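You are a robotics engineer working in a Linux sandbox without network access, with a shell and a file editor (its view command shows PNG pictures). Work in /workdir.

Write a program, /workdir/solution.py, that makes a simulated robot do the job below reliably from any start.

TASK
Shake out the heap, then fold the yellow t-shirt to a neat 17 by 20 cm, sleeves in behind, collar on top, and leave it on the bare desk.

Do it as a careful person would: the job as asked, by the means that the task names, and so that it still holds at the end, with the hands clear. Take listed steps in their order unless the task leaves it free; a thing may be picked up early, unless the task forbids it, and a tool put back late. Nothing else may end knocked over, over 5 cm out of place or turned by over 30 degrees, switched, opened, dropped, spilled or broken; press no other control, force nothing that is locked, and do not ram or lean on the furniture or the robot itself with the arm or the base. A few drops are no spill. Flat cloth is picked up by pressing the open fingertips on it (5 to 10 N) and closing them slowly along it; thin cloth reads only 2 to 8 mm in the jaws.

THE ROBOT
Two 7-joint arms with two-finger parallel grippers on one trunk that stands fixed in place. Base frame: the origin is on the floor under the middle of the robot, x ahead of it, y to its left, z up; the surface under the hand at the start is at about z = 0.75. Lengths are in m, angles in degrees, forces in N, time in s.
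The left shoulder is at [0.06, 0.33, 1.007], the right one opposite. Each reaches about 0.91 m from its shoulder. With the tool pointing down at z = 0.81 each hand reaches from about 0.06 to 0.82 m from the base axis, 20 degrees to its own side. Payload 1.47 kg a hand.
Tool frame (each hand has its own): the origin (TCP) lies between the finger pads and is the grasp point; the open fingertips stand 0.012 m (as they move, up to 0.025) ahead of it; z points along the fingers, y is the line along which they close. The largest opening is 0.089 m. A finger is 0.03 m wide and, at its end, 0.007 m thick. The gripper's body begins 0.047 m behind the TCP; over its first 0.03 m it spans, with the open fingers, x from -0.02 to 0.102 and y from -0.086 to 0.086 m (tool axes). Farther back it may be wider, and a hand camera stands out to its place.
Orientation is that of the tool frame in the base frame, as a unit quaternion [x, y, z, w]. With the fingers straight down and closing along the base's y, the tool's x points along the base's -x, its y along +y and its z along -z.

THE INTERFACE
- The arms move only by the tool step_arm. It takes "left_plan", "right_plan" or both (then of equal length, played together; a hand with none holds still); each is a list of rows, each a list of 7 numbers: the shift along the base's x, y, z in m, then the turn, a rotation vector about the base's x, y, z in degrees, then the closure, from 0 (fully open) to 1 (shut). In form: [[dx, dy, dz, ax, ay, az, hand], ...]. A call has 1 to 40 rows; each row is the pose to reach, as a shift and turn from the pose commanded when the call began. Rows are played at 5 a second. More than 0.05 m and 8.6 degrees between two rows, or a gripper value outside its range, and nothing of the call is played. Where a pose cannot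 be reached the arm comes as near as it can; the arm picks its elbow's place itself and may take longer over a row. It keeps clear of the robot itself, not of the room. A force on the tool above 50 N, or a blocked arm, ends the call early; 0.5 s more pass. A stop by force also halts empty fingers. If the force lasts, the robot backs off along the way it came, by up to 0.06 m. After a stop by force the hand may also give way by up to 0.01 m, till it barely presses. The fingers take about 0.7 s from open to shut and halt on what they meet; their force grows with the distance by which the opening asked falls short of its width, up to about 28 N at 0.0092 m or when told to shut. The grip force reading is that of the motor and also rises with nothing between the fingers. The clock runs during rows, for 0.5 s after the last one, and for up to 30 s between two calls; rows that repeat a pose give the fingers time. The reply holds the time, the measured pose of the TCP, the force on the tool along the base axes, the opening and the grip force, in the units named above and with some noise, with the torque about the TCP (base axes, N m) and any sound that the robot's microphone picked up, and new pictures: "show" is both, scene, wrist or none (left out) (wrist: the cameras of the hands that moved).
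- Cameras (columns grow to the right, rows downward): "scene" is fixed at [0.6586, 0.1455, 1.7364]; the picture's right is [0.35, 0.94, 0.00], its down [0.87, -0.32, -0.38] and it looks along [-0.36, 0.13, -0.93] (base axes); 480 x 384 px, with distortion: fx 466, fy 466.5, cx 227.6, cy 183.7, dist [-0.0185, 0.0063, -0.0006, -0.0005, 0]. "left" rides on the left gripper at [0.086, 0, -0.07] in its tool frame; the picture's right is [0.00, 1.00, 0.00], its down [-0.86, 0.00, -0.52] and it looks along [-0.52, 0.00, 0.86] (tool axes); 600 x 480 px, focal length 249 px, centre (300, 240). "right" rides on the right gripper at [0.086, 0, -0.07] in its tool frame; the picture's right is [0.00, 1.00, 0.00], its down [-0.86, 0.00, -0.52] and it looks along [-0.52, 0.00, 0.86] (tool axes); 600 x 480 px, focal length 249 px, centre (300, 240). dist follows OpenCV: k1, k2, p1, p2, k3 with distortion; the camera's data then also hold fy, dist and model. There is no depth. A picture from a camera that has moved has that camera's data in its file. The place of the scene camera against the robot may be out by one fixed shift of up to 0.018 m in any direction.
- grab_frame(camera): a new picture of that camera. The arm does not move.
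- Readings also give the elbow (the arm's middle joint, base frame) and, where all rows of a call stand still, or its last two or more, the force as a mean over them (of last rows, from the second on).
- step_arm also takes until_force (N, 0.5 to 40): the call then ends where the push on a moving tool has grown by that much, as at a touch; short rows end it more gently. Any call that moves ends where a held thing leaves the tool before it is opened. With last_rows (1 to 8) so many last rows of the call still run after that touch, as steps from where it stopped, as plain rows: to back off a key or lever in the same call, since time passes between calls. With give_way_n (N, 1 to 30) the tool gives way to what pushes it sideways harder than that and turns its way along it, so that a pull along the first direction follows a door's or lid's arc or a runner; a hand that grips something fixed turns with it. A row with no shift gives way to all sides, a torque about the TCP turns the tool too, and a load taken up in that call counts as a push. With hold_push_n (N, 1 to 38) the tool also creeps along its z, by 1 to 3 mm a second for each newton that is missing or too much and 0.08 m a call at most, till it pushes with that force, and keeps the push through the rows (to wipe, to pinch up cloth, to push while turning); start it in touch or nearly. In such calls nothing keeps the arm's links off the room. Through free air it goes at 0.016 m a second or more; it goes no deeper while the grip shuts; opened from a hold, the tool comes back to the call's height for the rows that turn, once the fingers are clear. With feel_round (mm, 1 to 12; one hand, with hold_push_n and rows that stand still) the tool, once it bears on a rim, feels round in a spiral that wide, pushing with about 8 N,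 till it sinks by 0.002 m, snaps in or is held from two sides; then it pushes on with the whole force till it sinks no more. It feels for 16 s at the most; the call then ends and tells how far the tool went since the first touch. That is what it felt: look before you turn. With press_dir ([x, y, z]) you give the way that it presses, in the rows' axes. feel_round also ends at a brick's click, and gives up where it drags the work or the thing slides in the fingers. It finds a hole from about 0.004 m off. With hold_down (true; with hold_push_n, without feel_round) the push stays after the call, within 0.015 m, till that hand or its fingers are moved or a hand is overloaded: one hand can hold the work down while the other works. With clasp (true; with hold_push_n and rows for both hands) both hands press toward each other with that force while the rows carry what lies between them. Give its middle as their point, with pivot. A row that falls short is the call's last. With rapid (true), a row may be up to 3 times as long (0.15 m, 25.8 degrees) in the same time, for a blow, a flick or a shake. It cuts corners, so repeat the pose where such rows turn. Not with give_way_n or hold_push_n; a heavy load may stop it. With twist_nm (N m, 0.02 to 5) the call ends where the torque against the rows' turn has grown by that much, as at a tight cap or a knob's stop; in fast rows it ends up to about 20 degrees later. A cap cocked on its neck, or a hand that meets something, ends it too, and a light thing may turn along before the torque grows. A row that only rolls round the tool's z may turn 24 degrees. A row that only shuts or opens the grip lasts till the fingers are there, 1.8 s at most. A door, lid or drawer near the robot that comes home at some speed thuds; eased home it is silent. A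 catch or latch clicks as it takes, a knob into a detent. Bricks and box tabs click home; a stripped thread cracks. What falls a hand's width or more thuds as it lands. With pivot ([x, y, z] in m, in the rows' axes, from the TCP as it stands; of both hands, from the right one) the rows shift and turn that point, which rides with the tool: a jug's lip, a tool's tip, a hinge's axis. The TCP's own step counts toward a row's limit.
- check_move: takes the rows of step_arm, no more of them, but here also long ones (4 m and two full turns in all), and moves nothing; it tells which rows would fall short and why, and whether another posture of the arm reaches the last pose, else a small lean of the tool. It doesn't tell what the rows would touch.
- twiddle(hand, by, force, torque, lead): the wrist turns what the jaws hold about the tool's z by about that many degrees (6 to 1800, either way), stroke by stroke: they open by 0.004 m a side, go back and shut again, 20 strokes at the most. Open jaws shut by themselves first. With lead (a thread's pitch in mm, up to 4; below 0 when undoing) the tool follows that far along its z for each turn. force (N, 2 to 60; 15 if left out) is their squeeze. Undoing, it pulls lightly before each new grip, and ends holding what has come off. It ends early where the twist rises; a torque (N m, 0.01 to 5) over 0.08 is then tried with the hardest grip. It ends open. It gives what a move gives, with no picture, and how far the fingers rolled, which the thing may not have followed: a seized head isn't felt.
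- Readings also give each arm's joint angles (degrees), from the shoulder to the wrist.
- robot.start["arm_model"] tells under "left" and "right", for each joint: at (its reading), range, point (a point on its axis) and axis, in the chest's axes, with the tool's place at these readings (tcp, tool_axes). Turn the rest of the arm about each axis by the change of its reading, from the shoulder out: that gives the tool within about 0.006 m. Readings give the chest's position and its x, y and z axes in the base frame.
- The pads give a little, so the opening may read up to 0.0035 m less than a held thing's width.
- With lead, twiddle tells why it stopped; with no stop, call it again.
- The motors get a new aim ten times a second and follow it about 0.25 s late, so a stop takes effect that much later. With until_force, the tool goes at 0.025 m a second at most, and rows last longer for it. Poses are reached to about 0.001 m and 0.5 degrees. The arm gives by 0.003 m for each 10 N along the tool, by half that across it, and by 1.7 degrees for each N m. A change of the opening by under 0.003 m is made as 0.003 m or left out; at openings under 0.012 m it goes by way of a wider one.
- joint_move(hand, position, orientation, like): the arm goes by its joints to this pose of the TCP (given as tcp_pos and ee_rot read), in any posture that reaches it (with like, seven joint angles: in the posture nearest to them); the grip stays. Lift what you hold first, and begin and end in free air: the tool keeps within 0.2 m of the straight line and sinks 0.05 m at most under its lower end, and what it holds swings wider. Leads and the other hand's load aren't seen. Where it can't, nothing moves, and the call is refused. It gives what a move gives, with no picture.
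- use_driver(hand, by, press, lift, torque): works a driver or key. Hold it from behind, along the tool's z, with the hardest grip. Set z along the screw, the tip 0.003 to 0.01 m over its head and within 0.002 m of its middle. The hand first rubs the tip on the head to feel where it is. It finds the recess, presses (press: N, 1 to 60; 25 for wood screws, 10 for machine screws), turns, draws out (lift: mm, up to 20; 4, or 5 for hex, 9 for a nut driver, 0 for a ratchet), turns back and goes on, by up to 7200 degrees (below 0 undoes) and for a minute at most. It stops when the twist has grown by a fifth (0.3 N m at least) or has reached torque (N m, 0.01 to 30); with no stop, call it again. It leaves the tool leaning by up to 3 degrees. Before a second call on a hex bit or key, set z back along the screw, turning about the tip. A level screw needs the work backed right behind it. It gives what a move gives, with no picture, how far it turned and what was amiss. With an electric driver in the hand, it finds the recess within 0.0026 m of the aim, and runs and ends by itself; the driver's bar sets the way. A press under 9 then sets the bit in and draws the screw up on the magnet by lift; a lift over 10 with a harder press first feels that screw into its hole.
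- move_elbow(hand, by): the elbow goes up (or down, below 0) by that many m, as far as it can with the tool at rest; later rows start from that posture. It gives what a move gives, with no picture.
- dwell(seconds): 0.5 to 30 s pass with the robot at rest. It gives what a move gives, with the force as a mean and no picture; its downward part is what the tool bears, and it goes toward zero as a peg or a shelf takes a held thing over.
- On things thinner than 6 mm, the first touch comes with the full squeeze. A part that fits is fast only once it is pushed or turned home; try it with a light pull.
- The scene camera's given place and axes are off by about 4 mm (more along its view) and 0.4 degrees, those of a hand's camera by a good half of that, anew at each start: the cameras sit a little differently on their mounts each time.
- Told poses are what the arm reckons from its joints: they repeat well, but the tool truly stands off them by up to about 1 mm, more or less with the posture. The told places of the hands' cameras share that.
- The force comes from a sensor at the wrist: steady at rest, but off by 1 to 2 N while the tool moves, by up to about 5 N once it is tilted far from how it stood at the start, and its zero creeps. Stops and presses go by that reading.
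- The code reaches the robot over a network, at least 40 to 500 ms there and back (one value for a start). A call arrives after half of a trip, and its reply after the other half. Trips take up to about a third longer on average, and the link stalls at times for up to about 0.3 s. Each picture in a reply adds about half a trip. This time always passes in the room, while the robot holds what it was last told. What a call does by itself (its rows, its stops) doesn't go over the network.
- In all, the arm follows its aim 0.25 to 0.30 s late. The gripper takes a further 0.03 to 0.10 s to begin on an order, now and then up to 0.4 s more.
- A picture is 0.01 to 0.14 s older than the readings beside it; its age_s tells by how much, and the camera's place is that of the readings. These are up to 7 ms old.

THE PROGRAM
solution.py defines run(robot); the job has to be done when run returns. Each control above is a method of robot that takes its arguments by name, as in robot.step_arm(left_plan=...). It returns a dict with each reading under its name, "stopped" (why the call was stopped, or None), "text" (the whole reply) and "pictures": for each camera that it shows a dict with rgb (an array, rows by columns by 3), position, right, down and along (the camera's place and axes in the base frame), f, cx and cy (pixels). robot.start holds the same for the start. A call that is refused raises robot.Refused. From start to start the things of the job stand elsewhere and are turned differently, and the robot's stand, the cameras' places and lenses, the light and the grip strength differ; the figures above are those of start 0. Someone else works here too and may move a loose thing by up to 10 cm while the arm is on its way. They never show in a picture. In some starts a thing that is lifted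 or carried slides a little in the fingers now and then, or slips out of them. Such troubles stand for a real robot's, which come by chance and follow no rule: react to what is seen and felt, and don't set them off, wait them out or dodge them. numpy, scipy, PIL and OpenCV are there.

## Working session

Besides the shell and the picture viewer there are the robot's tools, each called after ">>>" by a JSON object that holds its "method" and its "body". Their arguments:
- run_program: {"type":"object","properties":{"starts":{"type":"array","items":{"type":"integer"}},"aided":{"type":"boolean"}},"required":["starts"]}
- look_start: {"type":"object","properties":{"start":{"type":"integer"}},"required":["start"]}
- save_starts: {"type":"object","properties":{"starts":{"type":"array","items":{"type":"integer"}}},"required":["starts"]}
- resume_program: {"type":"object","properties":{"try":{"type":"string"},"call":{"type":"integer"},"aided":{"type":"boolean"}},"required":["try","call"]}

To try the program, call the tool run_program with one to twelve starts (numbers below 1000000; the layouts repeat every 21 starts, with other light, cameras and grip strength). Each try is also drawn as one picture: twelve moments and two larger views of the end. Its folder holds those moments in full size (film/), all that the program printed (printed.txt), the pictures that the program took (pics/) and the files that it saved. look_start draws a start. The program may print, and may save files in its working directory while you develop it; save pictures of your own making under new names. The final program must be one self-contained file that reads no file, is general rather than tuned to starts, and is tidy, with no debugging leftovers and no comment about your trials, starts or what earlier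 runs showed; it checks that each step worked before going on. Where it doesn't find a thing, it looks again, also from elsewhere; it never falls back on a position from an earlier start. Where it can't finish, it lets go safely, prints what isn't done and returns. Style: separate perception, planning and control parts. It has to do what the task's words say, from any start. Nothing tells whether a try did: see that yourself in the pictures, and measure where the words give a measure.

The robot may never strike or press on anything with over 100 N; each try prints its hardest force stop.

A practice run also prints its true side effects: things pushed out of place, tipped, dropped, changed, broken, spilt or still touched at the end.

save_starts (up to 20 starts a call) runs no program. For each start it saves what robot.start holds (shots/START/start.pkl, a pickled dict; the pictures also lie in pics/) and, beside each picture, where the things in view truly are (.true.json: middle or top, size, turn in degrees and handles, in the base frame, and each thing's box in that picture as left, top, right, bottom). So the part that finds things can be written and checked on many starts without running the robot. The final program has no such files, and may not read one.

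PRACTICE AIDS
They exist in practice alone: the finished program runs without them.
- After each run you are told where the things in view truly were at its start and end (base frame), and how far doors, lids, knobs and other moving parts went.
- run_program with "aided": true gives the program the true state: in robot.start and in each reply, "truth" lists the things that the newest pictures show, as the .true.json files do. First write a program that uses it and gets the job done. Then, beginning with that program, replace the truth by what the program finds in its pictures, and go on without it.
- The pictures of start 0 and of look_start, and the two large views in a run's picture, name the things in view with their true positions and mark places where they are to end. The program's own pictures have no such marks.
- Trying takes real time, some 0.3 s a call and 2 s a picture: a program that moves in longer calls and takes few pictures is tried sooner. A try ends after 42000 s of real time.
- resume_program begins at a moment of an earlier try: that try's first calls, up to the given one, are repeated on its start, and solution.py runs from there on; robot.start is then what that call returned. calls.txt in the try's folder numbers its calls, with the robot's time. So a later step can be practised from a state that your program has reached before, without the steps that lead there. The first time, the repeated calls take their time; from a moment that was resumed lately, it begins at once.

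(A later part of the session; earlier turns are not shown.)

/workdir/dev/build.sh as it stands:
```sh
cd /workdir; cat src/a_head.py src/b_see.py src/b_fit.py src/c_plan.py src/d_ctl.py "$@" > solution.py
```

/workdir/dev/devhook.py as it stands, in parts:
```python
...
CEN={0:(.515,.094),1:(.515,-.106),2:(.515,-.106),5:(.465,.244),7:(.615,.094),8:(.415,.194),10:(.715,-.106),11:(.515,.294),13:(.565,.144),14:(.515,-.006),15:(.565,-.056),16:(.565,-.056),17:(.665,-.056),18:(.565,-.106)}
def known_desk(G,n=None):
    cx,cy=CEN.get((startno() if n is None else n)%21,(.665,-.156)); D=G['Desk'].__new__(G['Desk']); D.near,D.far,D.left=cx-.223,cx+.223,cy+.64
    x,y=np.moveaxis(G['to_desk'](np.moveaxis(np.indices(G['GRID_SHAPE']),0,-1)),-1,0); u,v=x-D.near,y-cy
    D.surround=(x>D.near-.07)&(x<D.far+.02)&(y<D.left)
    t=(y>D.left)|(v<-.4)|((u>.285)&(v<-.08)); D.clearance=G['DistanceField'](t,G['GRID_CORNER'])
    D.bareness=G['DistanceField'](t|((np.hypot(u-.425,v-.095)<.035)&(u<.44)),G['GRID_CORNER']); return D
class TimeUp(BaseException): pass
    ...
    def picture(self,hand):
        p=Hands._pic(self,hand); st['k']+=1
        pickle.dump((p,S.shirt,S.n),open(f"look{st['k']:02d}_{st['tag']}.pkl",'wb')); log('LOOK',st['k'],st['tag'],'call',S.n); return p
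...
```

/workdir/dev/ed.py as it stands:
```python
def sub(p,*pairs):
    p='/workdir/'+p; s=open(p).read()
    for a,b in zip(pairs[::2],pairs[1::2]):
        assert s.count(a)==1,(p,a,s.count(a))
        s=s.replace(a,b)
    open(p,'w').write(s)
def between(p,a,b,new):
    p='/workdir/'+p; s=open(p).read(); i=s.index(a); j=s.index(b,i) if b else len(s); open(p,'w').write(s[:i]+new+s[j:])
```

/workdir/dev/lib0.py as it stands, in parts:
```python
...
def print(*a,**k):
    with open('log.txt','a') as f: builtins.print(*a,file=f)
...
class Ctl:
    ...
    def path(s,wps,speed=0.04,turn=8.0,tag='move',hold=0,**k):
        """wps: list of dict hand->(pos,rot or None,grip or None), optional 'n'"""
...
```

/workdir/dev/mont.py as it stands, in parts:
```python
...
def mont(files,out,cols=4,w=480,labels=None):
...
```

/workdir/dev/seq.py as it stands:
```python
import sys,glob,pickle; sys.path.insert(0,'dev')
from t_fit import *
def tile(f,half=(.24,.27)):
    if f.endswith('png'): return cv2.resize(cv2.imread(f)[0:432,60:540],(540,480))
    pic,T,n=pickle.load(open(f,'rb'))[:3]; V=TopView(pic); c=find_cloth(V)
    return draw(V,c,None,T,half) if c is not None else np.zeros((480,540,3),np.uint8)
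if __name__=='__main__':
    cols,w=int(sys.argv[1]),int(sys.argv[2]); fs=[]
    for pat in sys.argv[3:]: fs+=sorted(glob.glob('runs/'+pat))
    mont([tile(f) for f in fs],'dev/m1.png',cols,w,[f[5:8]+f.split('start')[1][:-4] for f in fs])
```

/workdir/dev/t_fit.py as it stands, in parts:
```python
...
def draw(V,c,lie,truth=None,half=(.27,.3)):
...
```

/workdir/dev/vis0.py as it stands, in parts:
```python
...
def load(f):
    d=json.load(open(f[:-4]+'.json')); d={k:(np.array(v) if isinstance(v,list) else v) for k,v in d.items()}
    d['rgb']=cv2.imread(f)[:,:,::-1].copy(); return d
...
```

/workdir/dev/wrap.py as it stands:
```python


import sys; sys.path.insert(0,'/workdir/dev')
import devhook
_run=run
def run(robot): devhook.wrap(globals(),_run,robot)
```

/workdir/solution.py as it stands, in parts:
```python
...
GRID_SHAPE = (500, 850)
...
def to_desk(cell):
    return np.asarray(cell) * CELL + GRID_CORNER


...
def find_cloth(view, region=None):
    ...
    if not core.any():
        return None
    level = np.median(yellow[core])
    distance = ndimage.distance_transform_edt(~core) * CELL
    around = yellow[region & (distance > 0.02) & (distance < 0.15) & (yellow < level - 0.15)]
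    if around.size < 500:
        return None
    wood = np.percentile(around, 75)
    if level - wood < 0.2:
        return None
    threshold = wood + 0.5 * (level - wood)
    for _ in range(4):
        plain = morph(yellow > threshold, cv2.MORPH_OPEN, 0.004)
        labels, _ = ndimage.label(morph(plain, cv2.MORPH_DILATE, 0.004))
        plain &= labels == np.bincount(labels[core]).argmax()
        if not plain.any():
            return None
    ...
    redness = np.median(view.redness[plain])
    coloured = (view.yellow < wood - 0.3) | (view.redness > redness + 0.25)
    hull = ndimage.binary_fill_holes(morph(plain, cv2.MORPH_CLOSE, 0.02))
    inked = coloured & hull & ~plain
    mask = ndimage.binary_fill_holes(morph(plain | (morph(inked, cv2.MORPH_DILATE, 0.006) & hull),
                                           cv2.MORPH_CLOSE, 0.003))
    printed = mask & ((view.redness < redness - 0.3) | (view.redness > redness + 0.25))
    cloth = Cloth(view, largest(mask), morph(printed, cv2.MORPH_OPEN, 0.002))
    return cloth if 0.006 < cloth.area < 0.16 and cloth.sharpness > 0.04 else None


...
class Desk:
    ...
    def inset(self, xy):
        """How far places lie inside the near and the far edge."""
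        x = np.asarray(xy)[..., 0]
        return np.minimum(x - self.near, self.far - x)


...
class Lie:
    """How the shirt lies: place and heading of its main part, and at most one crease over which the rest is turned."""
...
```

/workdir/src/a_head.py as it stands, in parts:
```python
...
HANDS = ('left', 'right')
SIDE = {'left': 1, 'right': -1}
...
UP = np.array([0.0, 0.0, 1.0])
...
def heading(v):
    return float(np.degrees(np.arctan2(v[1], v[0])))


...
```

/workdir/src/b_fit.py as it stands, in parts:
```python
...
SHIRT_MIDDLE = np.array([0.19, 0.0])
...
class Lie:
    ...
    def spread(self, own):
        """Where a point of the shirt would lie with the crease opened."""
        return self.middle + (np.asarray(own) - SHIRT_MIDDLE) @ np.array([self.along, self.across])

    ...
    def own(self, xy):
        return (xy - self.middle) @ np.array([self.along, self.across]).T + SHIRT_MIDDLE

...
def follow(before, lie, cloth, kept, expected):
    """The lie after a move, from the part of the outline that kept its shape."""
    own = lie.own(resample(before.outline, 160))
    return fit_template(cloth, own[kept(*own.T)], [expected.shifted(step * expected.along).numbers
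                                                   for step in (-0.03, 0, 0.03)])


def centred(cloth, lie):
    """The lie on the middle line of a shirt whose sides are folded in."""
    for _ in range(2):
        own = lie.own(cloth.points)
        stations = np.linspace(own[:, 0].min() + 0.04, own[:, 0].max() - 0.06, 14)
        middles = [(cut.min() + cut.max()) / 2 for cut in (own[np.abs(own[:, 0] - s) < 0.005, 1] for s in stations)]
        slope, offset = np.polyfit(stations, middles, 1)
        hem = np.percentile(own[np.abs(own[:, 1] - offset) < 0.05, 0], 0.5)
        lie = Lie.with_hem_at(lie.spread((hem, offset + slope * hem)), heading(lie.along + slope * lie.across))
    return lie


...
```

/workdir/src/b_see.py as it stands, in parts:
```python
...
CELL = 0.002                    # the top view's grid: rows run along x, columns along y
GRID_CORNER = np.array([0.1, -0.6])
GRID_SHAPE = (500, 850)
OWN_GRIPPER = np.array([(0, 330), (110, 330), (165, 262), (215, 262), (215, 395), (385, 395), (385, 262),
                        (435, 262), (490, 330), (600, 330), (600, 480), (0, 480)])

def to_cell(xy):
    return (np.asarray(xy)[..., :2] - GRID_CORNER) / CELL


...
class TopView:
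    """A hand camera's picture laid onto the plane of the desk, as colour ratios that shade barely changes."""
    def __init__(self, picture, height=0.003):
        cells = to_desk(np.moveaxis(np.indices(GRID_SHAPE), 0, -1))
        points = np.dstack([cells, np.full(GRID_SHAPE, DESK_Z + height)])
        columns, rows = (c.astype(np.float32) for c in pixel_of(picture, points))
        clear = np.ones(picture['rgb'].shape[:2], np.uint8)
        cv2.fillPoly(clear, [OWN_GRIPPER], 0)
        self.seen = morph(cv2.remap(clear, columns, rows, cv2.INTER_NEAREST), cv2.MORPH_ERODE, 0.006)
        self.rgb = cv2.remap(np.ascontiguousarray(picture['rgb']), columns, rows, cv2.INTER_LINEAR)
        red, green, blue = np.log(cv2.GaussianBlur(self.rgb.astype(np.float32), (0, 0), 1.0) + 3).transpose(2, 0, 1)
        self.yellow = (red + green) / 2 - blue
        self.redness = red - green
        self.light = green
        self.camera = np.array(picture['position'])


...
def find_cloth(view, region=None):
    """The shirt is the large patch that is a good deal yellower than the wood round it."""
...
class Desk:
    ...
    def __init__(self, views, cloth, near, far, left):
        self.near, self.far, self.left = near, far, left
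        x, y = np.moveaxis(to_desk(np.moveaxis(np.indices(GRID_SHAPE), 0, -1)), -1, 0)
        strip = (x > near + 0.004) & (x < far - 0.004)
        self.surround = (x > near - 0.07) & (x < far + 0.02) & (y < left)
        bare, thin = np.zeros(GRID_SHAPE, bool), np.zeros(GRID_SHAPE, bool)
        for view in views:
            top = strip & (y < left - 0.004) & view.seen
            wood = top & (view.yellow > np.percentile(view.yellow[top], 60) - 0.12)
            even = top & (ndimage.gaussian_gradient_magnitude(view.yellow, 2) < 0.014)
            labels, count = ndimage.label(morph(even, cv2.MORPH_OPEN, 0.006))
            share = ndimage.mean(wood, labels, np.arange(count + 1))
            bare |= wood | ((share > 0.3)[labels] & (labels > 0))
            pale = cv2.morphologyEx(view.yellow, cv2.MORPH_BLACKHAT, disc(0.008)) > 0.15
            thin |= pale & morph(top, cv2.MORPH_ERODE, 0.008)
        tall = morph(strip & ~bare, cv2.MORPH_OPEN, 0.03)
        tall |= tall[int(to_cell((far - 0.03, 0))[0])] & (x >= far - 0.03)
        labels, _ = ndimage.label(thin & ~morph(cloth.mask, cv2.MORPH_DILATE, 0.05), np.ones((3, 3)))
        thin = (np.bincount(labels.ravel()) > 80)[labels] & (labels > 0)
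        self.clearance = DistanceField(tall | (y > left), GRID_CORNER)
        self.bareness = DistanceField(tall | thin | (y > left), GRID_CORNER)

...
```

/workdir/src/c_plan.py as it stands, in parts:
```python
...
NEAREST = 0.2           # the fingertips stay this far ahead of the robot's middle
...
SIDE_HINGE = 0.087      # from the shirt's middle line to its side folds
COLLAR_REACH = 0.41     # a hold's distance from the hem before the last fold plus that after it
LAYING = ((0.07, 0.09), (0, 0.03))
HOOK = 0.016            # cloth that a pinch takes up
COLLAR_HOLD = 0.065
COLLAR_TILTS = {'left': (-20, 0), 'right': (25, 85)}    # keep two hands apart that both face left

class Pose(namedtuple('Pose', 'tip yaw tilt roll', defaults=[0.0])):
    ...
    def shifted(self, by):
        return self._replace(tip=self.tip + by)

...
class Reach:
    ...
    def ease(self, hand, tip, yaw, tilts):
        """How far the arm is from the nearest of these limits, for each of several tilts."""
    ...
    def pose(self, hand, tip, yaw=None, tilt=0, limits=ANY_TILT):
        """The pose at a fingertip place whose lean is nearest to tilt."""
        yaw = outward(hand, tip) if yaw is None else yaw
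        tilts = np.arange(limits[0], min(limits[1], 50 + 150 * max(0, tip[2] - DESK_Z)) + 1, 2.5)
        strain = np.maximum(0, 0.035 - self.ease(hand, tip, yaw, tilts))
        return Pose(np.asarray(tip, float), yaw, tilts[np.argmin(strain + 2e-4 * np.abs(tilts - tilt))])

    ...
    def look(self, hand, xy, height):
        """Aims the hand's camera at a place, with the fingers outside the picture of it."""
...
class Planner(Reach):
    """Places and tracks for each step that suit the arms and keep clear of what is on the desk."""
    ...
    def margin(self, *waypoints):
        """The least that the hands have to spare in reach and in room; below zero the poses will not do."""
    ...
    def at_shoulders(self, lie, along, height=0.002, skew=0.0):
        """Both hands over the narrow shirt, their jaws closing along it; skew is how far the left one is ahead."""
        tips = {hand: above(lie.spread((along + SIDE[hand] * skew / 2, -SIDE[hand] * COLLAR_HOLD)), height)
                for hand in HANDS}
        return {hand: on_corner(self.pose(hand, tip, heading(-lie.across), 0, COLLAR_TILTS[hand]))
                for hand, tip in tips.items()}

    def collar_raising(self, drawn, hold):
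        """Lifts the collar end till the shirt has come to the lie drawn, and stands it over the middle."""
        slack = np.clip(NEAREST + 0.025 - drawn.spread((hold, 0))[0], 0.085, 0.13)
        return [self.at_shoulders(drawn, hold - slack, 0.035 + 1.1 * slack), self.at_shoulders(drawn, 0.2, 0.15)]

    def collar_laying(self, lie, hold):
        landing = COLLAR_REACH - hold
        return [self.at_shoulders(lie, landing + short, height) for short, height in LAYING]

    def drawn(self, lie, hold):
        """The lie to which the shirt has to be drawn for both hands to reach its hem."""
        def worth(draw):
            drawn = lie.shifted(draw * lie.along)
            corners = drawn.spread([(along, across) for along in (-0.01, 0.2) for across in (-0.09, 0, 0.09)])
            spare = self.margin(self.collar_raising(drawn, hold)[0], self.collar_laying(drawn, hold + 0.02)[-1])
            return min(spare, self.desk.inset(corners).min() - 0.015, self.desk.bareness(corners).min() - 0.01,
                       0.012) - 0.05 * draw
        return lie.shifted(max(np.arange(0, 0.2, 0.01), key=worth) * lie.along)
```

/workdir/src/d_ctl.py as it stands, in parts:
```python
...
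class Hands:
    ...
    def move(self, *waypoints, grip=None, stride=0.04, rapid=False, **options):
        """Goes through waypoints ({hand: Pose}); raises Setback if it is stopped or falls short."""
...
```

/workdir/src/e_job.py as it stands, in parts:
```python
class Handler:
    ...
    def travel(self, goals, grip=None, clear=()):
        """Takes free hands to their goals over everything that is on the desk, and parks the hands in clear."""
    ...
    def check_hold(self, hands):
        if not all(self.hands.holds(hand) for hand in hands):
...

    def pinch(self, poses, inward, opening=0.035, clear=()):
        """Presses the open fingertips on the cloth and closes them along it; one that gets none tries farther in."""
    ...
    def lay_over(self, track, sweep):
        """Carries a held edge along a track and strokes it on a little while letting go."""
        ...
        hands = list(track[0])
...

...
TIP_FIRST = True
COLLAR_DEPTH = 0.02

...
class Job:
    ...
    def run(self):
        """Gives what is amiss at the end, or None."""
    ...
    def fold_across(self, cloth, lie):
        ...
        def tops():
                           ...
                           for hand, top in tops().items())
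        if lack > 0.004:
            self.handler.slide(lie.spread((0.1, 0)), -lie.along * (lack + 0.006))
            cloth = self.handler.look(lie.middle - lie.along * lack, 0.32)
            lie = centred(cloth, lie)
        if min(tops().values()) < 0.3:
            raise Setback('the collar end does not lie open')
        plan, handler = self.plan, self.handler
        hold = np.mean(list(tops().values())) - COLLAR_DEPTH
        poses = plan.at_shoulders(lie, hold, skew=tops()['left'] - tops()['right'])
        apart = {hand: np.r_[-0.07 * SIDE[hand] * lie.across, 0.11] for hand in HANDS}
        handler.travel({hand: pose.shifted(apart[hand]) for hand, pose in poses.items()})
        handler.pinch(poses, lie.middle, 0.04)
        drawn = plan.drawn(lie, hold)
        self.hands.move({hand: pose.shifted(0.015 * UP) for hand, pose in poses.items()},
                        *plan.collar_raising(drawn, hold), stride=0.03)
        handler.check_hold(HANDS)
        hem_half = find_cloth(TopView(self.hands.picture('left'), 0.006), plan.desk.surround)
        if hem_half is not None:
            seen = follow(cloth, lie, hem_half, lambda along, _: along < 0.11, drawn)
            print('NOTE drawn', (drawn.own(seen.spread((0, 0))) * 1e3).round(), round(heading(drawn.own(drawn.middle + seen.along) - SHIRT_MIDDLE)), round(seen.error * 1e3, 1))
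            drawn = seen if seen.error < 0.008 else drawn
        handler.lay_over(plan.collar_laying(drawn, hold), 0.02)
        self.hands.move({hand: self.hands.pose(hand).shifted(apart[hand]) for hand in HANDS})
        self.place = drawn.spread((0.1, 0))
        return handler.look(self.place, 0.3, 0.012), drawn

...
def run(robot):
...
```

View /workdir/dev/m1.png

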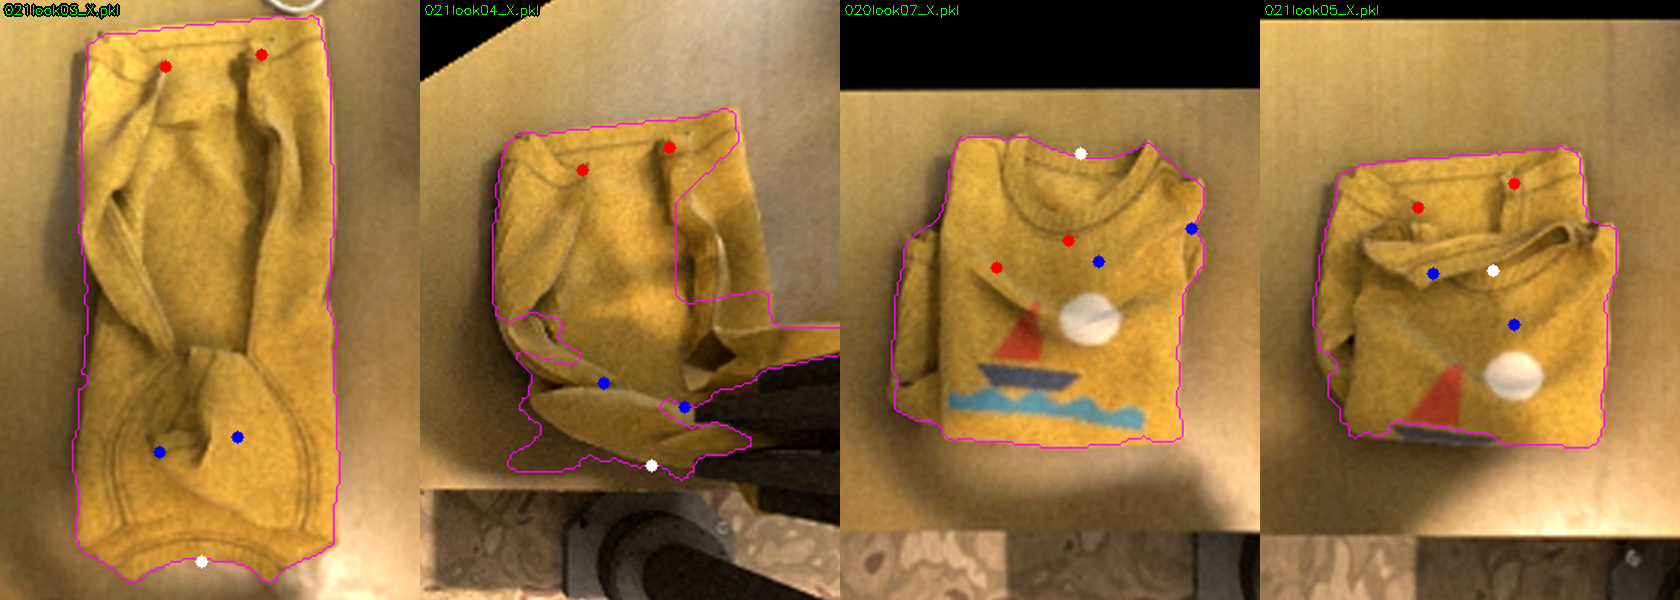

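```bash
cd /workdir; cat > /tmp/e1.py <<'E'
from ed import *
between('src/c_plan.py',"COLLAR_REACH =","HOOK =",'''FOLD_SUM = 0.35         # a hold's distance from the hem before the last fold plus that after it
LAYING = ((0.12, 0.085), (0.06, 0.04), (0, 0.024))
''')
sub('src/c_plan.py',"COLLAR_TILTS = {'left': (-20, 0), 'right': (25, 85)}","COLLAR_TILTS = {'left': (-20, -20), 'right': (20, 85)}")
between('src/c_plan.py',"    def collar_laying(","    def drawn(",'''    def collar_laying(self, lie, hold, skew=0.0):
        """Rolls the collar half over low, so that the sleeves cannot swing out from under it."""
        return [self.at_shoulders(lie, FOLD_SUM - hold + short, height, skew) for short, height in LAYING]

''')
sub('src/c_plan.py',"self.collar_laying(drawn, hold + 0.02)[-1])","self.collar_laying(drawn, hold + 0.015)[-1])","np.arange(0, 0.2, 0.01), key=worth)","np.arange(0.03, 0.2, 0.01), key=worth)")
between('src/e_job.py',"        hold = np.mean(list(tops().values()))","        self.hands.move({hand: self.hands.pose(hand).shifted(apart",'''        top, skew = np.mean(list(tops().values())), tops()['left'] - tops()['right']
        poses = plan.at_shoulders(lie, top - COLLAR_DEPTH, skew=skew)
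        apart = {hand: np.r_[-0.05 * SIDE[hand] * lie.across, 0.11] for hand in HANDS}
        handler.travel({hand: pose.shifted(apart[hand]) for hand, pose in poses.items()})
        handler.pinch(poses, lie.middle, COLLAR_OPENING)
        hold = top - COLLAR_DEPTH - COLLAR_OPENING / 2
        drawn = plan.drawn(lie, hold)
        self.hands.move({hand: pose.shifted(0.015 * UP) for hand, pose in poses.items()},
                        *plan.collar_raising(drawn, hold), stride=0.03)
        handler.check_hold(HANDS)
        hem_half = find_cloth(TopView(self.hands.picture('left'), 0.008), plan.desk.surround)
        seen = hem_half and follow(cloth, lie, hem_half, lambda along, _: along < 0.11, drawn)
        print('NOTE drawn', (drawn.own(seen.spread((0, 0))) * 1e3).round(), round(heading(drawn.own(drawn.middle + seen.along) - SHIRT_MIDDLE)), round(seen.error * 1e3, 1), 'draw', lie.own(drawn.spread((0, 0)))[0].round(3), 'hold', round(hold, 3))
        if seen is None or seen.error > 0.008:
            seen = drawn
        extra = {hand: np.clip(drawn.own(seen.spread((0, -SIDE[hand] * COLLAR_HOLD)))[0], -0.025, 0.025)
                 for hand in HANDS}
        handler.lay_over(plan.collar_laying(seen, hold - (extra['left'] + extra['right']) / 2,
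                                            extra['left'] - extra['right']), COLLAR_SWEEP)
''')
sub('src/e_job.py',"COLLAR_DEPTH = 0.02","COLLAR_DEPTH, COLLAR_OPENING, COLLAR_SWEEP = 0.01, 0.032, 0.025","self.place = drawn.spread((0.1, 0))\n        return handler.look(self.place, 0.3, 0.012), drawn","self.place = seen.spread((0.08, 0))\n        return handler.look(self.place, 0.3, 0.012), seen")
E
PYTHONPATH=dev python3 /tmp/e1.py; sed -n '/def fold_across/,/def fault_of/p' src/e_job.py; cat dev/t_plan.py; sh dev/build.sh src/e_job.py dev/wrap.py
```

```text
    def fold_across(self, cloth, lie):
        """Turns the collar half over onto the hem half, with both hands."""
        def tops():
            return {hand: topmost(cloth, lie, -SIDE[hand] * COLLAR_HOLD) for hand in HANDS}
        lack = 0.018 - min(self.plan.desk.inset(lie.spread((top, -SIDE[hand] * COLLAR_HOLD)))
                           for hand, top in tops().items())
        if lack > 0.004:
            self.handler.slide(lie.spread((0.1, 0)), -lie.along * (lack + 0.006))
            cloth = self.handler.look(lie.middle - lie.along * lack, 0.32)
            lie = centred(cloth, lie)
        if min(tops().values()) < 0.3:
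            raise Setback('the collar end does not lie open')
        plan, handler = self.plan, self.handler
        top, skew = np.mean(list(tops().values())), tops()['left'] - tops()['right']
        poses = plan.at_shoulders(lie, top - COLLAR_DEPTH, skew=skew)
        apart = {hand: np.r_[-0.05 * SIDE[hand] * lie.across, 0.11] for hand in HANDS}
        handler.travel({hand: pose.shifted(apart[hand]) for hand, pose in poses.items()})
        handler.pinch(poses, lie.middle, COLLAR_OPENING)
        hold = top - COLLAR_DEPTH - COLLAR_OPENING / 2
        drawn = plan.drawn(lie, hold)
        self.hands.move({hand: pose.shifted(0.015 * UP) for hand, pose in poses.items()},
                        *plan.collar_raising(drawn, hold), stride=0.03)
        handler.check_hold(HANDS)
        hem_half = find_cloth(TopView(self.hands.picture('left'), 0.008), plan.desk.surround)
        seen = hem_half and follow(cloth, lie, hem_half, lambda along, _: along < 0.11, drawn)
        print('NOTE drawn', (drawn.own(seen.spread((0, 0))) * 1e3).round(), round(heading(drawn.own(drawn.middle + seen.along) - SHIRT_MIDDLE)), round(seen.error * 1e3, 1), 'draw', lie.own(drawn.spread((0, 0)))[0].round(3), 'hold', round(hold, 3))
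        if seen is None or seen.error > 0.008:
            seen = drawn
        extra = {hand: np.clip(drawn.own(seen.spread((0, -SIDE[hand] * COLLAR_HOLD)))[0], -0.025, 0.025)
                 for hand in HANDS}
        handler.lay_over(plan.collar_laying(seen, hold - (extra['left'] + extra['right']) / 2,
                                            extra['left'] - extra['right']), COLLAR_SWEEP)
        self.hands.move({hand: self.hands.pose(hand).shifted(apart[hand]) for hand in HANDS})
        self.place = seen.spread((0.08, 0))
        return handler.look(self.place, 0.3, 0.012), seen

    def fault_of(self, cloth, lie):
import sys,time; sys.path[:0]=['.','dev']
import solution as S; from solution import *; from devhook import known_desk,CEN
for n in (0,1,3,5,7,8,10,11,13,14,15,17,18):
    D=known_desk(vars(S),n); t=time.time(); P=Planner(D); t=time.time()-t; o=np.array([D.near,D.left-.64]); r=lambda x:np.round(np.array(x)*100).astype(int)
    sp=P.spot; e2=P.sleeves_end; hem=Lie.with_hem_at(e2.spread((-0.265,0)),heading(e2.along))
    m=[P.margin(*P.trail(h)) for h in HANDS]+[P.margin(*P.laying(P.sheet_end,.26,.44)),P.margin(*P.laying(e2,.29,.34)),P.margin(P.hem_holds(hem)),P.margin(*P.tipping(hem,.27)),P.margin(*P.hanging()),P.margin(*P.drawing_out(sp)),P.margin(P.hem_holds(sp))]
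    F=[P.side_fold(sp,s,*e) for e in (((0.05, 0.138), (0.05, 0.04)), ((0.25, 0.215), (0.27, -0.03))) for s in (-1,1)]
    lack=max(0,0.024-D.inset(sp.spread((.375,0)))); pk=Lie([*(sp.middle-sp.along*lack),sp.numbers[2]]); dr=P.drawn(pk,.355); po=P.at_shoulders(pk,.355); tr=P.collar_raising(dr,.355)+P.collar_laying(dr,.355)
    print(n,'%.1fs'%t,'v',r([P.trail_middle[h][1]-o[1] for h in HANDS]+[P.sheet_end.middle[1]-o[1]]),'e2',r(e2.spread((0,0))-o),'hem',r(sp.spread((0,0))-o),round(heading(-sp.along)),np.round(np.array(m)*1e3).astype(int),*[f'{h[0]}{a*1e3:.0f}/{y:.0f}' for a,h,y in F],'draw',r((dr.middle-pk.middle)@sp.along),round(P.margin(po,*tr)*1e3),*[int(tr[i][h].tilt) for i in (0,-1) for h in HANDS])
D=known_desk(vars(S),5); P=Planner(D)
```

```bash
cd /workdir; cat > /tmp/e1.py <<'E'
from ed import *
between('src/c_plan.py',"        slack = np.clip(NEAREST","    def collar_laying(",'''        return [self.at_shoulders(drawn, hold - 0.054, 0.128), self.at_shoulders(drawn, 0.2, 0.15)]

''')
E
PYTHONPATH=dev python3 /tmp/e1.py; sed -i 's/P.drawn(pk,.355)/P.drawn(pk,.342)/; s/P.collar_raising(dr,.355)+P.collar_laying(dr,.355)/P.collar_raising(dr,.342)+P.collar_laying(dr,.342)/' dev/t_plan.py; sh dev/build.sh src/e_job.py dev/wrap.py; python3 dev/t_plan.py
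```

```text
0 0.8s v [20 24 18] e2 [ 5 16] hem [38 21] 0 [17 14 15 18 17 15 15 15 10] l137/-0 l42/-0 l73/-0 l37/-0 draw 10 11 -20 20 -20 27
1 0.7s v [18 30 22] e2 [ 8 20] hem [38 20] 0 [20 18 18 15 51 21 16 40 40] l112/-0 l31/-0 l88/-0 l37/-0 draw 4 21 -20 20 -20 20
3 1.2s v [20 32 20] e2 [ 5 24] hem [37 26] 0 [15 16 16 23  8 17 17 15  4] l14/-0 r11/-0 l38/-0 l36/-0 draw 13 12 -20 20 -20 27
5 0.9s v [16 28 16] e2 [ 5 24] hem [34 21] -5 [44 15 20 16  8 15 17 10  6] l154/-5 l47/-5 l13/-5 l20/-5 draw 16 -34 -20 20 -20 45
7 0.8s v [18 28 20] e2 [ 8 20] hem [38 21] 0 [15 16 18 16  8 15 16 11  0] l37/0 l27/0 l105/0 l37/0 draw 18 8 -20 20 -20 35
8 0.8s v [20 28 16] e2 [ 5 16] hem [38 22] 0 [38 15 16 19 16 15 16 10  4] l180/-0 l51/-0 l12/-0 l19/-0 draw 10 3 -20 20 -20 32
10 1.4s v [18 30 16] e2 [ 8 20] hem [37 25] 0 [21 13 16 15  7 15 18 14  3] l7/-4 l8/-15 l68/0 l25/0 draw 18 14 -20 20 -20 40
11 1.0s v [20 24 14] e2 [ 5 18] hem [32 17] -4 [26 15 16 15 -1 15 15 -2  7] l123/-4 l11/-0 l37/-4 l26/-4 draw 19 5 -20 22 -20 52
13 0.7s v [18 26 20] e2 [ 8 22] hem [37 23] 0 [19 15 23 16  7 15 16 10 -1] l74/-0 l68/-0 l87/-0 l43/-0 draw 19 8 -20 20 -20 37
14 0.7s v [20 28 22] e2 [ 8 22] hem [38 30] 0 [17 15 18 20 21 22 17 15  9] l99/0 l113/0 l22/0 l73/0 draw 7 10 -20 20 -20 35
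15 0.6s v [18 28 22] e2 [ 5 26] hem [39 29] 0 [16 15 15 17 19 19 17 20  8] l83/0 l43/0 l29/0 l64/0 draw 8 10 -20 20 -20 35
17 1.4s v [18 28 14] e2 [ 8 28] hem [37 26] 0 [18 16 14 18 11 15 15 17 11] l16/0 l9/-21 l62/0 l54/0 draw 16 13 -20 20 -20 37
18 0.7s v [20 30 22] e2 [ 8 28] hem [38 30] 0 [23 18 22 15 11 17 21 20  7] l82/-0 l30/-0 l21/-0 l72/-0 draw 6 10 -20 20 -20 32
```

```bash
cd /workdir; sed -i 's/for along in (-0.01, 0.2) for across in (-0.09, 0, 0.09)/for along in (-0.025, 0.18) for across in (-0.09, 0, 0.09)/' src/c_plan.py; sh dev/build.sh src/e_job.py dev/wrap.py; cat > dev/x2.py <<'E'
import sys,time; sys.path[:0]=['.','dev']
import solution as S; from solution import *; from devhook import known_desk,CEN
for n in (5,11,13):
    D=known_desk(vars(S),n); P=Planner(D); sp=P.spot
    lack=max(0,0.024-D.inset(sp.spread((.375,0)))); pk=Lie([*(sp.middle-sp.along*lack),sp.numbers[2]])
    print(n,[round(P.margin({h:p})*1e3) for h,p in P.at_shoulders(pk,.355).items()])
    for d in np.arange(.06,.2,.02):
        dr=pk.shifted(d*pk.along); tr=[P.collar_raising(dr,.342)[0],P.collar_laying(dr,.342)[-1]]
        print('  ',round(d,2),[(round(P.margin({h:p})*1e3),round(P.ease(h,p.tip,p.yaw,p.tilt)[0]*1e3),int(p.tilt),p.tip[:2].round(2).tolist()) for w in tr for h,p in w.items()])
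E
python3 dev/x2.py
```

```text
5 [90, 9]
   0.06 [(97, 171, -20, [0.3, 0.53]), (11, 31, 25, [0.29, 0.43]), (111, 131, -20, [0.58, 0.51]), (-163, -11, 52, [0.57, 0.4])]
   0.08 [(77, 162, -20, [0.28, 0.54]), (5, 25, 22, [0.27, 0.43]), (128, 148, -20, [0.56, 0.51]), (-158, 1, 52, [0.55, 0.4])]
   0.1 [(57, 153, -20, [0.26, 0.54]), (9, 29, 22, [0.25, 0.43]), (144, 164, -20, [0.54, 0.51]), (-139, 12, 52, [0.53, 0.4])]
   0.12 [(37, 145, -20, [0.24, 0.54]), (12, 32, 22, [0.23, 0.43]), (160, 180, -20, [0.52, 0.52]), (-103, 22, 52, [0.51, 0.41])]
   0.14 [(17, 138, -20, [0.22, 0.54]), (4, 24, 20, [0.21, 0.44]), (176, 196, -20, [0.5, 0.52]), (-57, 32, 52, [0.49, 0.41])]
   0.16 [(-8, 132, -20, [0.2, 0.54]), (-34, 26, 20, [0.19, 0.44]), (190, 212, -20, [0.48, 0.52]), (9, 29, 45, [0.47, 0.41])]
   0.18 [(-67, 127, -20, [0.18, 0.54]), (-94, 27, 20, [0.17, 0.44]), (188, 227, -20, [0.46, 0.52]), (8, 28, 40, [0.45, 0.41])]
   0.2 [(-127, 123, -20, [0.16, 0.55]), (-154, 28, 20, [0.15, 0.44]), (187, 232, -20, [0.44, 0.52]), (10, 30, 37, [0.43, 0.42])]
11 [139, 9]
   0.06 [(146, 199, -20, [0.35, 0.53]), (12, 32, 30, [0.34, 0.43]), (67, 87, -20, [0.63, 0.52]), (-252, -50, 52, [0.62, 0.41])]
   0.08 [(126, 188, -20, [0.33, 0.54]), (9, 29, 27, [0.32, 0.43]), (84, 104, -20, [0.61, 0.52]), (-248, -37, 52, [0.6, 0.41])]
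   0.1 [(106, 177, -20, [0.31, 0.54]), (4, 24, 25, [0.3, 0.43]), (101, 121, -20, [0.59, 0.52]), (-194, -25, 52, [0.58, 0.41])]
   0.12 [(86, 167, -20, [0.29, 0.54]), (9, 29, 25, [0.28, 0.43]), (117, 137, -20, [0.57, 0.52]), (-141, -13, 52, [0.56, 0.41])]
   0.14 [(66, 158, -20, [0.27, 0.54]), (3, 23, 22, [0.26, 0.43]), (134, 154, -20, [0.55, 0.52]), (-87, -2, 52, [0.54, 0.41])]
   0.16 [(46, 150, -20, [0.25, 0.54]), (7, 27, 22, [0.24, 0.44]), (150, 170, -20, [0.53, 0.52]), (-30, 9, 52, [0.52, 0.41])]
   0.18 [(27, 142, -20, [0.23, 0.54]), (11, 31, 22, [0.22, 0.44]), (166, 186, -20, [0.51, 0.52]), (0, 20, 52, [0.5, 0.41])]
   0.2 [(7, 136, -20, [0.21, 0.54]), (-1, 23, 20, [0.2, 0.44]), (182, 202, -20, [0.49, 0.53]), (10, 30, 52, [0.48, 0.42])]
13 [108, 53]
   0.06 [(145, 165, -20, [0.39, 0.43]), (40, 60, 20, [0.39, 0.32]), (62, 82, -20, [0.67, 0.43]), (-180, -39, 52, [0.67, 0.32])]
   0.08 [(130, 150, -20, [0.37, 0.43]), (50, 70, 20, [0.37, 0.32]), (81, 101, -20, [0.65, 0.43]), (-155, -24, 52, [0.65, 0.32])]
   0.1 [(115, 135, -20, [0.35, 0.43]), (59, 79, 20, [0.35, 0.32]), (99, 119, -20, [0.63, 0.43]), (-121, -8, 52, [0.63, 0.32])]
   0.12 [(101, 121, -20, [0.33, 0.43]), (68, 88, 20, [0.33, 0.32]), (118, 138, -20, [0.61, 0.43]), (-114, 7, 52, [0.61, 0.32])]
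   0.14 [(87, 107, -20, [0.31, 0.43]), (76, 96, 20, [0.31, 0.32]), (137, 157, -20, [0.59, 0.43]), (-85, 22, 52, [0.59, 0.32])]
   0.16 [(74, 94, -20, [0.29, 0.43]), (84, 104, 20, [0.29, 0.32]), (156, 176, -20, [0.57, 0.43]), (-38, 33, 50, [0.57, 0.32])]
   0.18 [(62, 82, -20, [0.27, 0.43]), (73, 111, 20, [0.27, 0.32]), (174, 194, -20, [0.55, 0.43]), (10, 30, 40, [0.55, 0.32])]
   0.2 [(51, 71, -20, [0.25, 0.43]), (53, 118, 20, [0.25, 0.32]), (186, 213, -20, [0.53, 0.43]), (12, 32, 35, [0.53, 0.32])]
```

>>> {"method": "resume_program", "body": {"try": "020_start536", "call": 171, "aided": true}}

```text
start 536: the program ran to its end; ended at 412 s after 18 calls; force stops 0; side effects: kid tee is still touched; picture: runs/022_start536/film.png
truly, at the start (base frame, m): bare desk top [0.515, 0.294, 0.75], turned -90.0 degrees; yellow t-shirt middle [0.434, 0.712, 0.784], its own corners (two of the hem, then the upper outer ends) [[0.35, 0.654, 0.753], [0.439, 0.677, 0.751], [0.52, 0.663, 0.754], [0.374, 0.794, 0.751]], the middle of its top edge [0.513, 0.778, 0.761], 23% lying open; white box middle [0.713, 0.05, 0.825], turned -93.0 degrees; blue towel middle [0.437, -0.212, 0.771], its own corners [[0.443, -0.167, 0.753], [0.511, -0.279, 0.753], [0.442, -0.33, 0.758], [0.334, -0.127, 0.754]], 29% lying open
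truly, at the end (base frame, m): bare desk top [0.515, 0.294, 0.75], turned -90.0 degrees; yellow t-shirt middle [0.344, 0.45, 0.788], its own corners (two of the hem, then the upper outer ends) [[0.468, 0.48, 0.766], [0.48, 0.419, 0.77], [0.367, 0.408, 0.767], [0.35, 0.5, 0.76]], the middle of its top edge [0.286, 0.453, 0.898], 33% lying open
EXC AttributeError: 'NoneType' object has no attribute 'spread'
```

```bash
cd /workdir; grep -v '^ ' runs/022_start536/log.txt | cut -c1-250 | tail -14; python3 - <<'E'
import sys,glob,pickle; sys.path.insert(0,'dev')
from seq import *
pic,T,n=pickle.load(open('runs/022_start536/look04_X.pkl','rb')); V=TopView(pic,.008)
a=cv2.cvtColor(pic['rgb'],cv2.COLOR_RGB2BGR); r0,c0=to_cell((.15,.25)).astype(int); b=cv2.cvtColor((V.rgb*(0.5+0.5*V.seen[...,None])).astype(np.uint8)[r0:r0+240,c0:c0+200][::-1,::-1],cv2.COLOR_RGB2BGR)
cv2.imwrite('dev/m1.png',np.hstack([a,cv2.resize(b,(400,480))])); print(find_cloth(V))
E
```

```text
#10 grab_frame left
LOOK 3 X call 10
#11 [51] t=397.3 fold_across/travel/move l:[0.322, 0.5622, 0.8892] F[0.7, 0.7, -0.3] w0.0884 g0.1 q[-56, -5, 7, 135, 14, 66, 33] r:[0.3317, 0.339, 0.8881] F[0.2, -0.3, 0.9] w0.0888 g0.1 q[52, 44, 20, 76, -8, 44, -20]
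#12 [53] t=399.1 pinch/travel/move l:[0.3217, 0.5101, 0.8036] F[0.3, 1.0, -0.1] w0.0323 g0.0 q[-52, -1, 9, 148, 20, 49, 32] r:[0.332, 0.3885, 0.8044] F[0.3, -0.7, 0.8] w0.0323 g0.1 q[58, 61, 18, 59, -10, 43, -20]
#13 [69] t=401.2 fold_across/pinch/move l:[0.3228, 0.5113, 0.7812] F[0.0, 0.8, 2.1] w0.0323 g0.0 q[-51, 3, 9, 148, 21, 44, 31]
#14 [94] t=403.3 fold_across/pinch/move r:[0.3323, 0.3893, 0.7829] F[0.0, -0.3, 1.5] w0.0323 g0.0 q[58, 64, 18, 58, -11, 41, -20]
#15 [120] t=405.3 run/fold_across/pinch l:[0.324, 0.5116, 0.7811] F[1.3, 0.1, 7.9] w0.0128 g0.7 q[-51, 3, 9, 148, 21, 44, 30] r:[0.3326, 0.3907, 0.7822] F[0.2, -2.1, 6.6] w0.0124 g0.4 q[58, 64, 18, 58, -11, 41, -20]
#16 [146] t=407.1 run/fold_across/pinch l:[0.3227, 0.5096, 0.7825] F[0.3, 0.5, -0.5] w0.0017 g25.2 q[-51, 3, 9, 148, 21, 45, 31] r:[0.3316, 0.3905, 0.7827] F[0.1, -0.3, 1.7] w0.004 g3.4 q[58, 64, 18, 58, -11, 42, -20]
#17 [215] t=411.2 run/fold_across/move l:[0.2952, 0.5117, 0.9272] F[0.2, 0.7, -0.5] w0.0017 g25.2 q[-41, -19, -6, 142, 12, 72, 38] r:[0.2967, 0.389, 0.9272] F[-0.1, -0.2, 0.8] w0.0023 g24.7 q[60, 50, 19, 58, -9, 54, -16]
#18 grab_frame left
LOOK 4 X call 18
Traceback (most recent call last):
AttributeError: 'NoneType' object has no attribute 'spread'

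None
```

View /workdir/dev/m1.png

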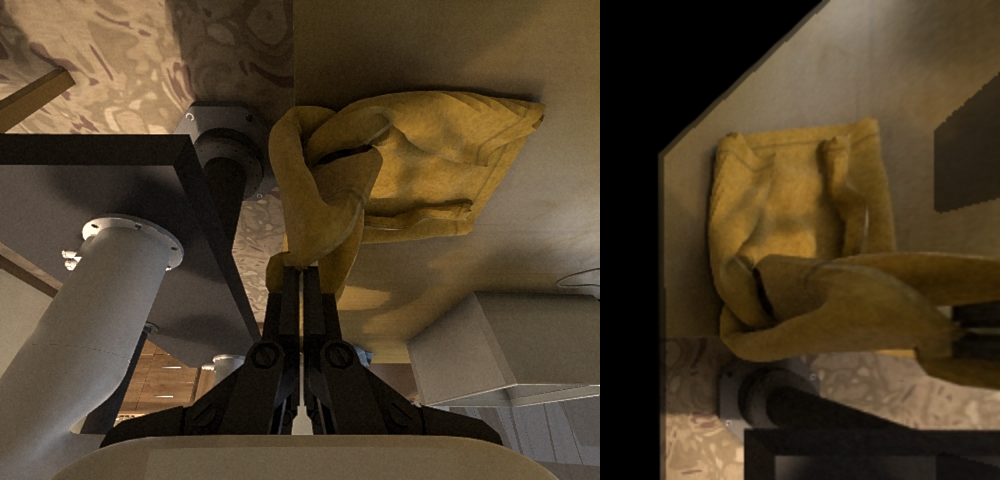

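```bash
cd /workdir; python3 - <<'E'
import sys,glob,pickle,inspect; sys.path[:0]=['.','dev']
from seq import *
import solution as S, devhook
D=devhook.known_desk(vars(S),11)
pic,T,n=pickle.load(open('runs/022_start536/look04_X.pkl','rb')); V=TopView(pic,.008)
src=inspect.getsource(S.find_cloth).replace("    if level - wood < 0.2:","    print(level,wood,peak)\n    if level - wood < 0.2:").replace("    return cloth if","    print(cloth.area,cloth.sharpness); return cloth\n    return cloth if")
g=dict(vars(S)); exec(src,g)
x,y=np.moveaxis(to_desk(np.moveaxis(np.indices(GRID_SHAPE),0,-1)),-1,0)
ims=[]
for reg in (D.surround,D.surround&(x>.35)&(x<.58)&(np.abs(y-.45)<.15)):
    c=g['find_cloth'](V,reg); print(c)
    if c: ims.append(draw(V,c,None,T,(.2,.2)))
r0,c0=to_cell((.15,.25)).astype(int)
ims.append(cv2.applyColorMap(np.clip(V.yellow[r0:r0+240,c0:c0+200][::-1,::-1]*120,0,255).astype(np.uint8),cv2.COLORMAP_JET))
mont(ims,'dev/m1.png',3,400,['']*len(ims))
E
```

```text
1.7472053 1.1044359 1.3845043
0.0052239999999999995 0.22998039424419403
<solution.Cloth object at 0x7fe282a681a0>
1.0881566 0.58026457 1.0134765
0.026268 0.14095169305801392
<solution.Cloth object at 0x7fe2837dbd90>
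```

View /workdir/dev/m1.png

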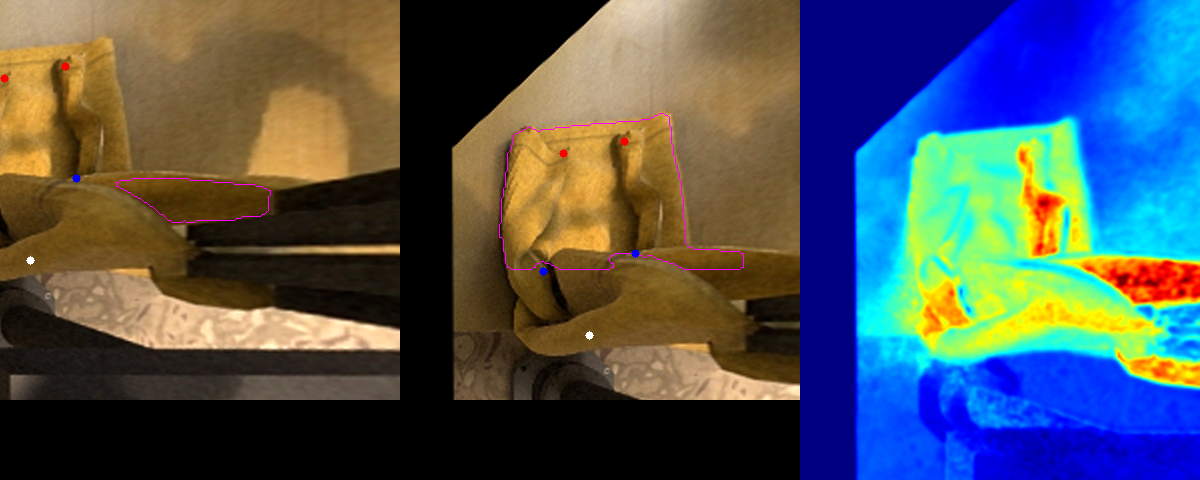

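```bash
cd /workdir; cat > /tmp/e1.py <<'E'
from ed import *
sub('src/b_fit.py',"def centred(cloth, lie):",'''def hem_half(picture, before, lie, expected):
    """The lie of the half that stays on the desk while the collar half is held up; as expected if it is not plain."""
    along, across = np.moveaxis(expected.own(GRID), -1, 0)
    cloth = find_cloth(TopView(picture, 0.008), (along > -0.07) & (along < 0.15) & (np.abs(across) < 0.15))
    seen = cloth and follow(before, lie, cloth, lambda along, _: along < 0.09, expected)
    print('NOTE drawn', seen and ((expected.own(seen.spread((0, 0))) * 1e3).round(), round(heading(expected.own(expected.middle + seen.along) - SHIRT_MIDDLE)), round(seen.error * 1e3, 1)), 'draw', lie.own(expected.spread((0, 0)))[0].round(3))
    return seen if seen and seen.error < 0.008 else expected


def centred(cloth, lie):''')
sub('src/b_see.py',"GRID_SHAPE = (500, 850)\n","GRID_SHAPE = (500, 850)\nGRID = GRID_CORNER + CELL * np.moveaxis(np.indices(GRID_SHAPE), 0, -1)\n",
"        cells = to_desk(np.moveaxis(np.indices(GRID_SHAPE), 0, -1))\n        points = np.dstack([cells,","        points = np.dstack([GRID,",
"np.moveaxis(to_desk(np.moveaxis(np.indices(GRID_SHAPE), 0, -1)), -1, 0)","np.moveaxis(GRID, -1, 0)")
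between('src/e_job.py',"        hem_half = find_cloth(","        extra = {hand",'''        seen = hem_half(self.hands.picture('left'), cloth, lie, drawn)
''')
E
PYTHONPATH=dev python3 /tmp/e1.py; sh dev/build.sh src/e_job.py dev/wrap.py; python3 - <<'E'
import sys,glob,pickle,inspect; sys.path[:0]=['.','dev']
from solution import *
import solution as S, devhook
D=devhook.known_desk(vars(S),11); P=Planner(D)
c=find_cloth(TopView(pickle.load(open('runs/022_start536/look03_X.pkl','rb'))[0]),D.surround); l=centred(c,Lie([*c.centre,P.spot.numbers[2]]))
d=P.drawn(l,.342); hem_half(pickle.load(open('runs/022_start536/look04_X.pkl','rb'))[0],c,l,d)
E
```

```text
NOTE drawn (array([-3., -1.]), 1, 3.3) draw 0.19
```

>>> {"method": "resume_program", "body": {"try": "020_start536", "call": 171, "aided": true}}

```text
start 536: the program ran to its end; ended at 434 s after 27 calls; force stops 0; side effects: none; picture: runs/023_start536/film.png
truly, at the start (base frame, m): bare desk top [0.515, 0.294, 0.75], turned -90.0 degrees; yellow t-shirt middle [0.434, 0.712, 0.784], its own corners (two of the hem, then the upper outer ends) [[0.35, 0.654, 0.753], [0.439, 0.677, 0.751], [0.52, 0.663, 0.754], [0.374, 0.794, 0.751]], the middle of its top edge [0.513, 0.778, 0.761], 23% lying open; white box middle [0.713, 0.05, 0.825], turned -93.0 degrees; blue towel middle [0.437, -0.212, 0.771], its own corners [[0.443, -0.167, 0.753], [0.511, -0.279, 0.753], [0.442, -0.33, 0.758], [0.334, -0.127, 0.754]], 29% lying open
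truly, at the end (base frame, m): bare desk top [0.515, 0.294, 0.75], turned -90.0 degrees; yellow t-shirt middle [0.435, 0.461, 0.765], its own corners (two of the hem, then the upper outer ends) [[0.523, 0.492, 0.765], [0.522, 0.427, 0.764], [0.42, 0.416, 0.758], [0.408, 0.452, 0.766]], the middle of its top edge [0.517, 0.466, 0.759], 29% lying open; blue towel middle [0.437, -0.212, 0.771], its own corners [[0.443, -0.167, 0.753], [0.511, -0.279, 0.753], [0.442, -0.33, 0.758], [0.334, -0.127, 0.754]], 29% lying open
Folded to 20.7 by 18.9 cm.
Done: the shirt lies folded on the desk.
```

```bash
cd /workdir; grep NOTE runs/023_start536/log.txt; cat > dev/x1.py <<'E'
"""python3 dev/x1.py run...: mid-fold raw picture and final top view"""
import sys,glob,pickle; sys.path.insert(0,'dev')
from seq import *
ims=[];L=[]
for r in sys.argv[1:]:
    fs=sorted(glob.glob(f'runs/{r}*/look*_X.pkl'))
    pic,T,n=pickle.load(open(fs[-2],'rb')); ims.append(cv2.cvtColor(pic['rgb'],cv2.COLOR_RGB2BGR)[:400,150:550]); L.append(r)
    pic,T,n=pickle.load(open(fs[-1],'rb')); V=TopView(pic,.012); c=find_cloth(V)
    ims.append(cv2.resize(draw(V,c,None,T,(.135,.135)),None,fx=3,fy=3,interpolation=cv2.INTER_CUBIC)); L.append(r)
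mont(ims,'dev/m1.png',4 if len(ims)>2 else 2,400,L)
E
python3 dev/x1.py 023
```

```text
NOTE edges -81/81 -85/83 -85/85 -82/82 -84/86 -87/87 -89/87
NOTE drawn (array([ -7., -11.]), 2, 3.2) draw 0.19
```

View /workdir/dev/m1.png

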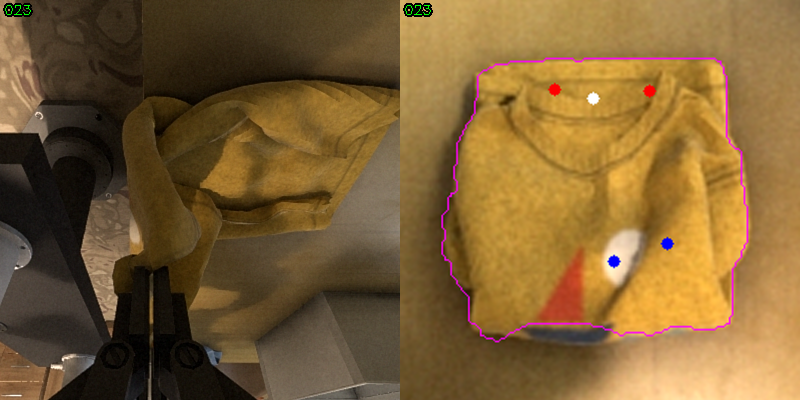

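```bash
cd /workdir; sed -i 's/^COLLAR_HOLD = 0.065/COLLAR_HOLD = 0.077/; s/^FOLD_SUM = 0.35  /FOLD_SUM = 0.345 /' src/c_plan.py; sed -i 's/= 0.01, 0.032, 0.025/= 0.018, 0.038, 0.025/' src/e_job.py; sh dev/build.sh src/e_job.py dev/wrap.py; grep -n 'COLLAR_HOLD =\|FOLD_SUM =\|COLLAR_SWEEP =' solution.py
```

```text
510:FOLD_SUM = 0.345        # a hold's distance from the hem before the last fold plus that after it
513:COLLAR_HOLD = 0.077
1098:COLLAR_DEPTH, COLLAR_OPENING, COLLAR_SWEEP = 0.018, 0.038, 0.025
```

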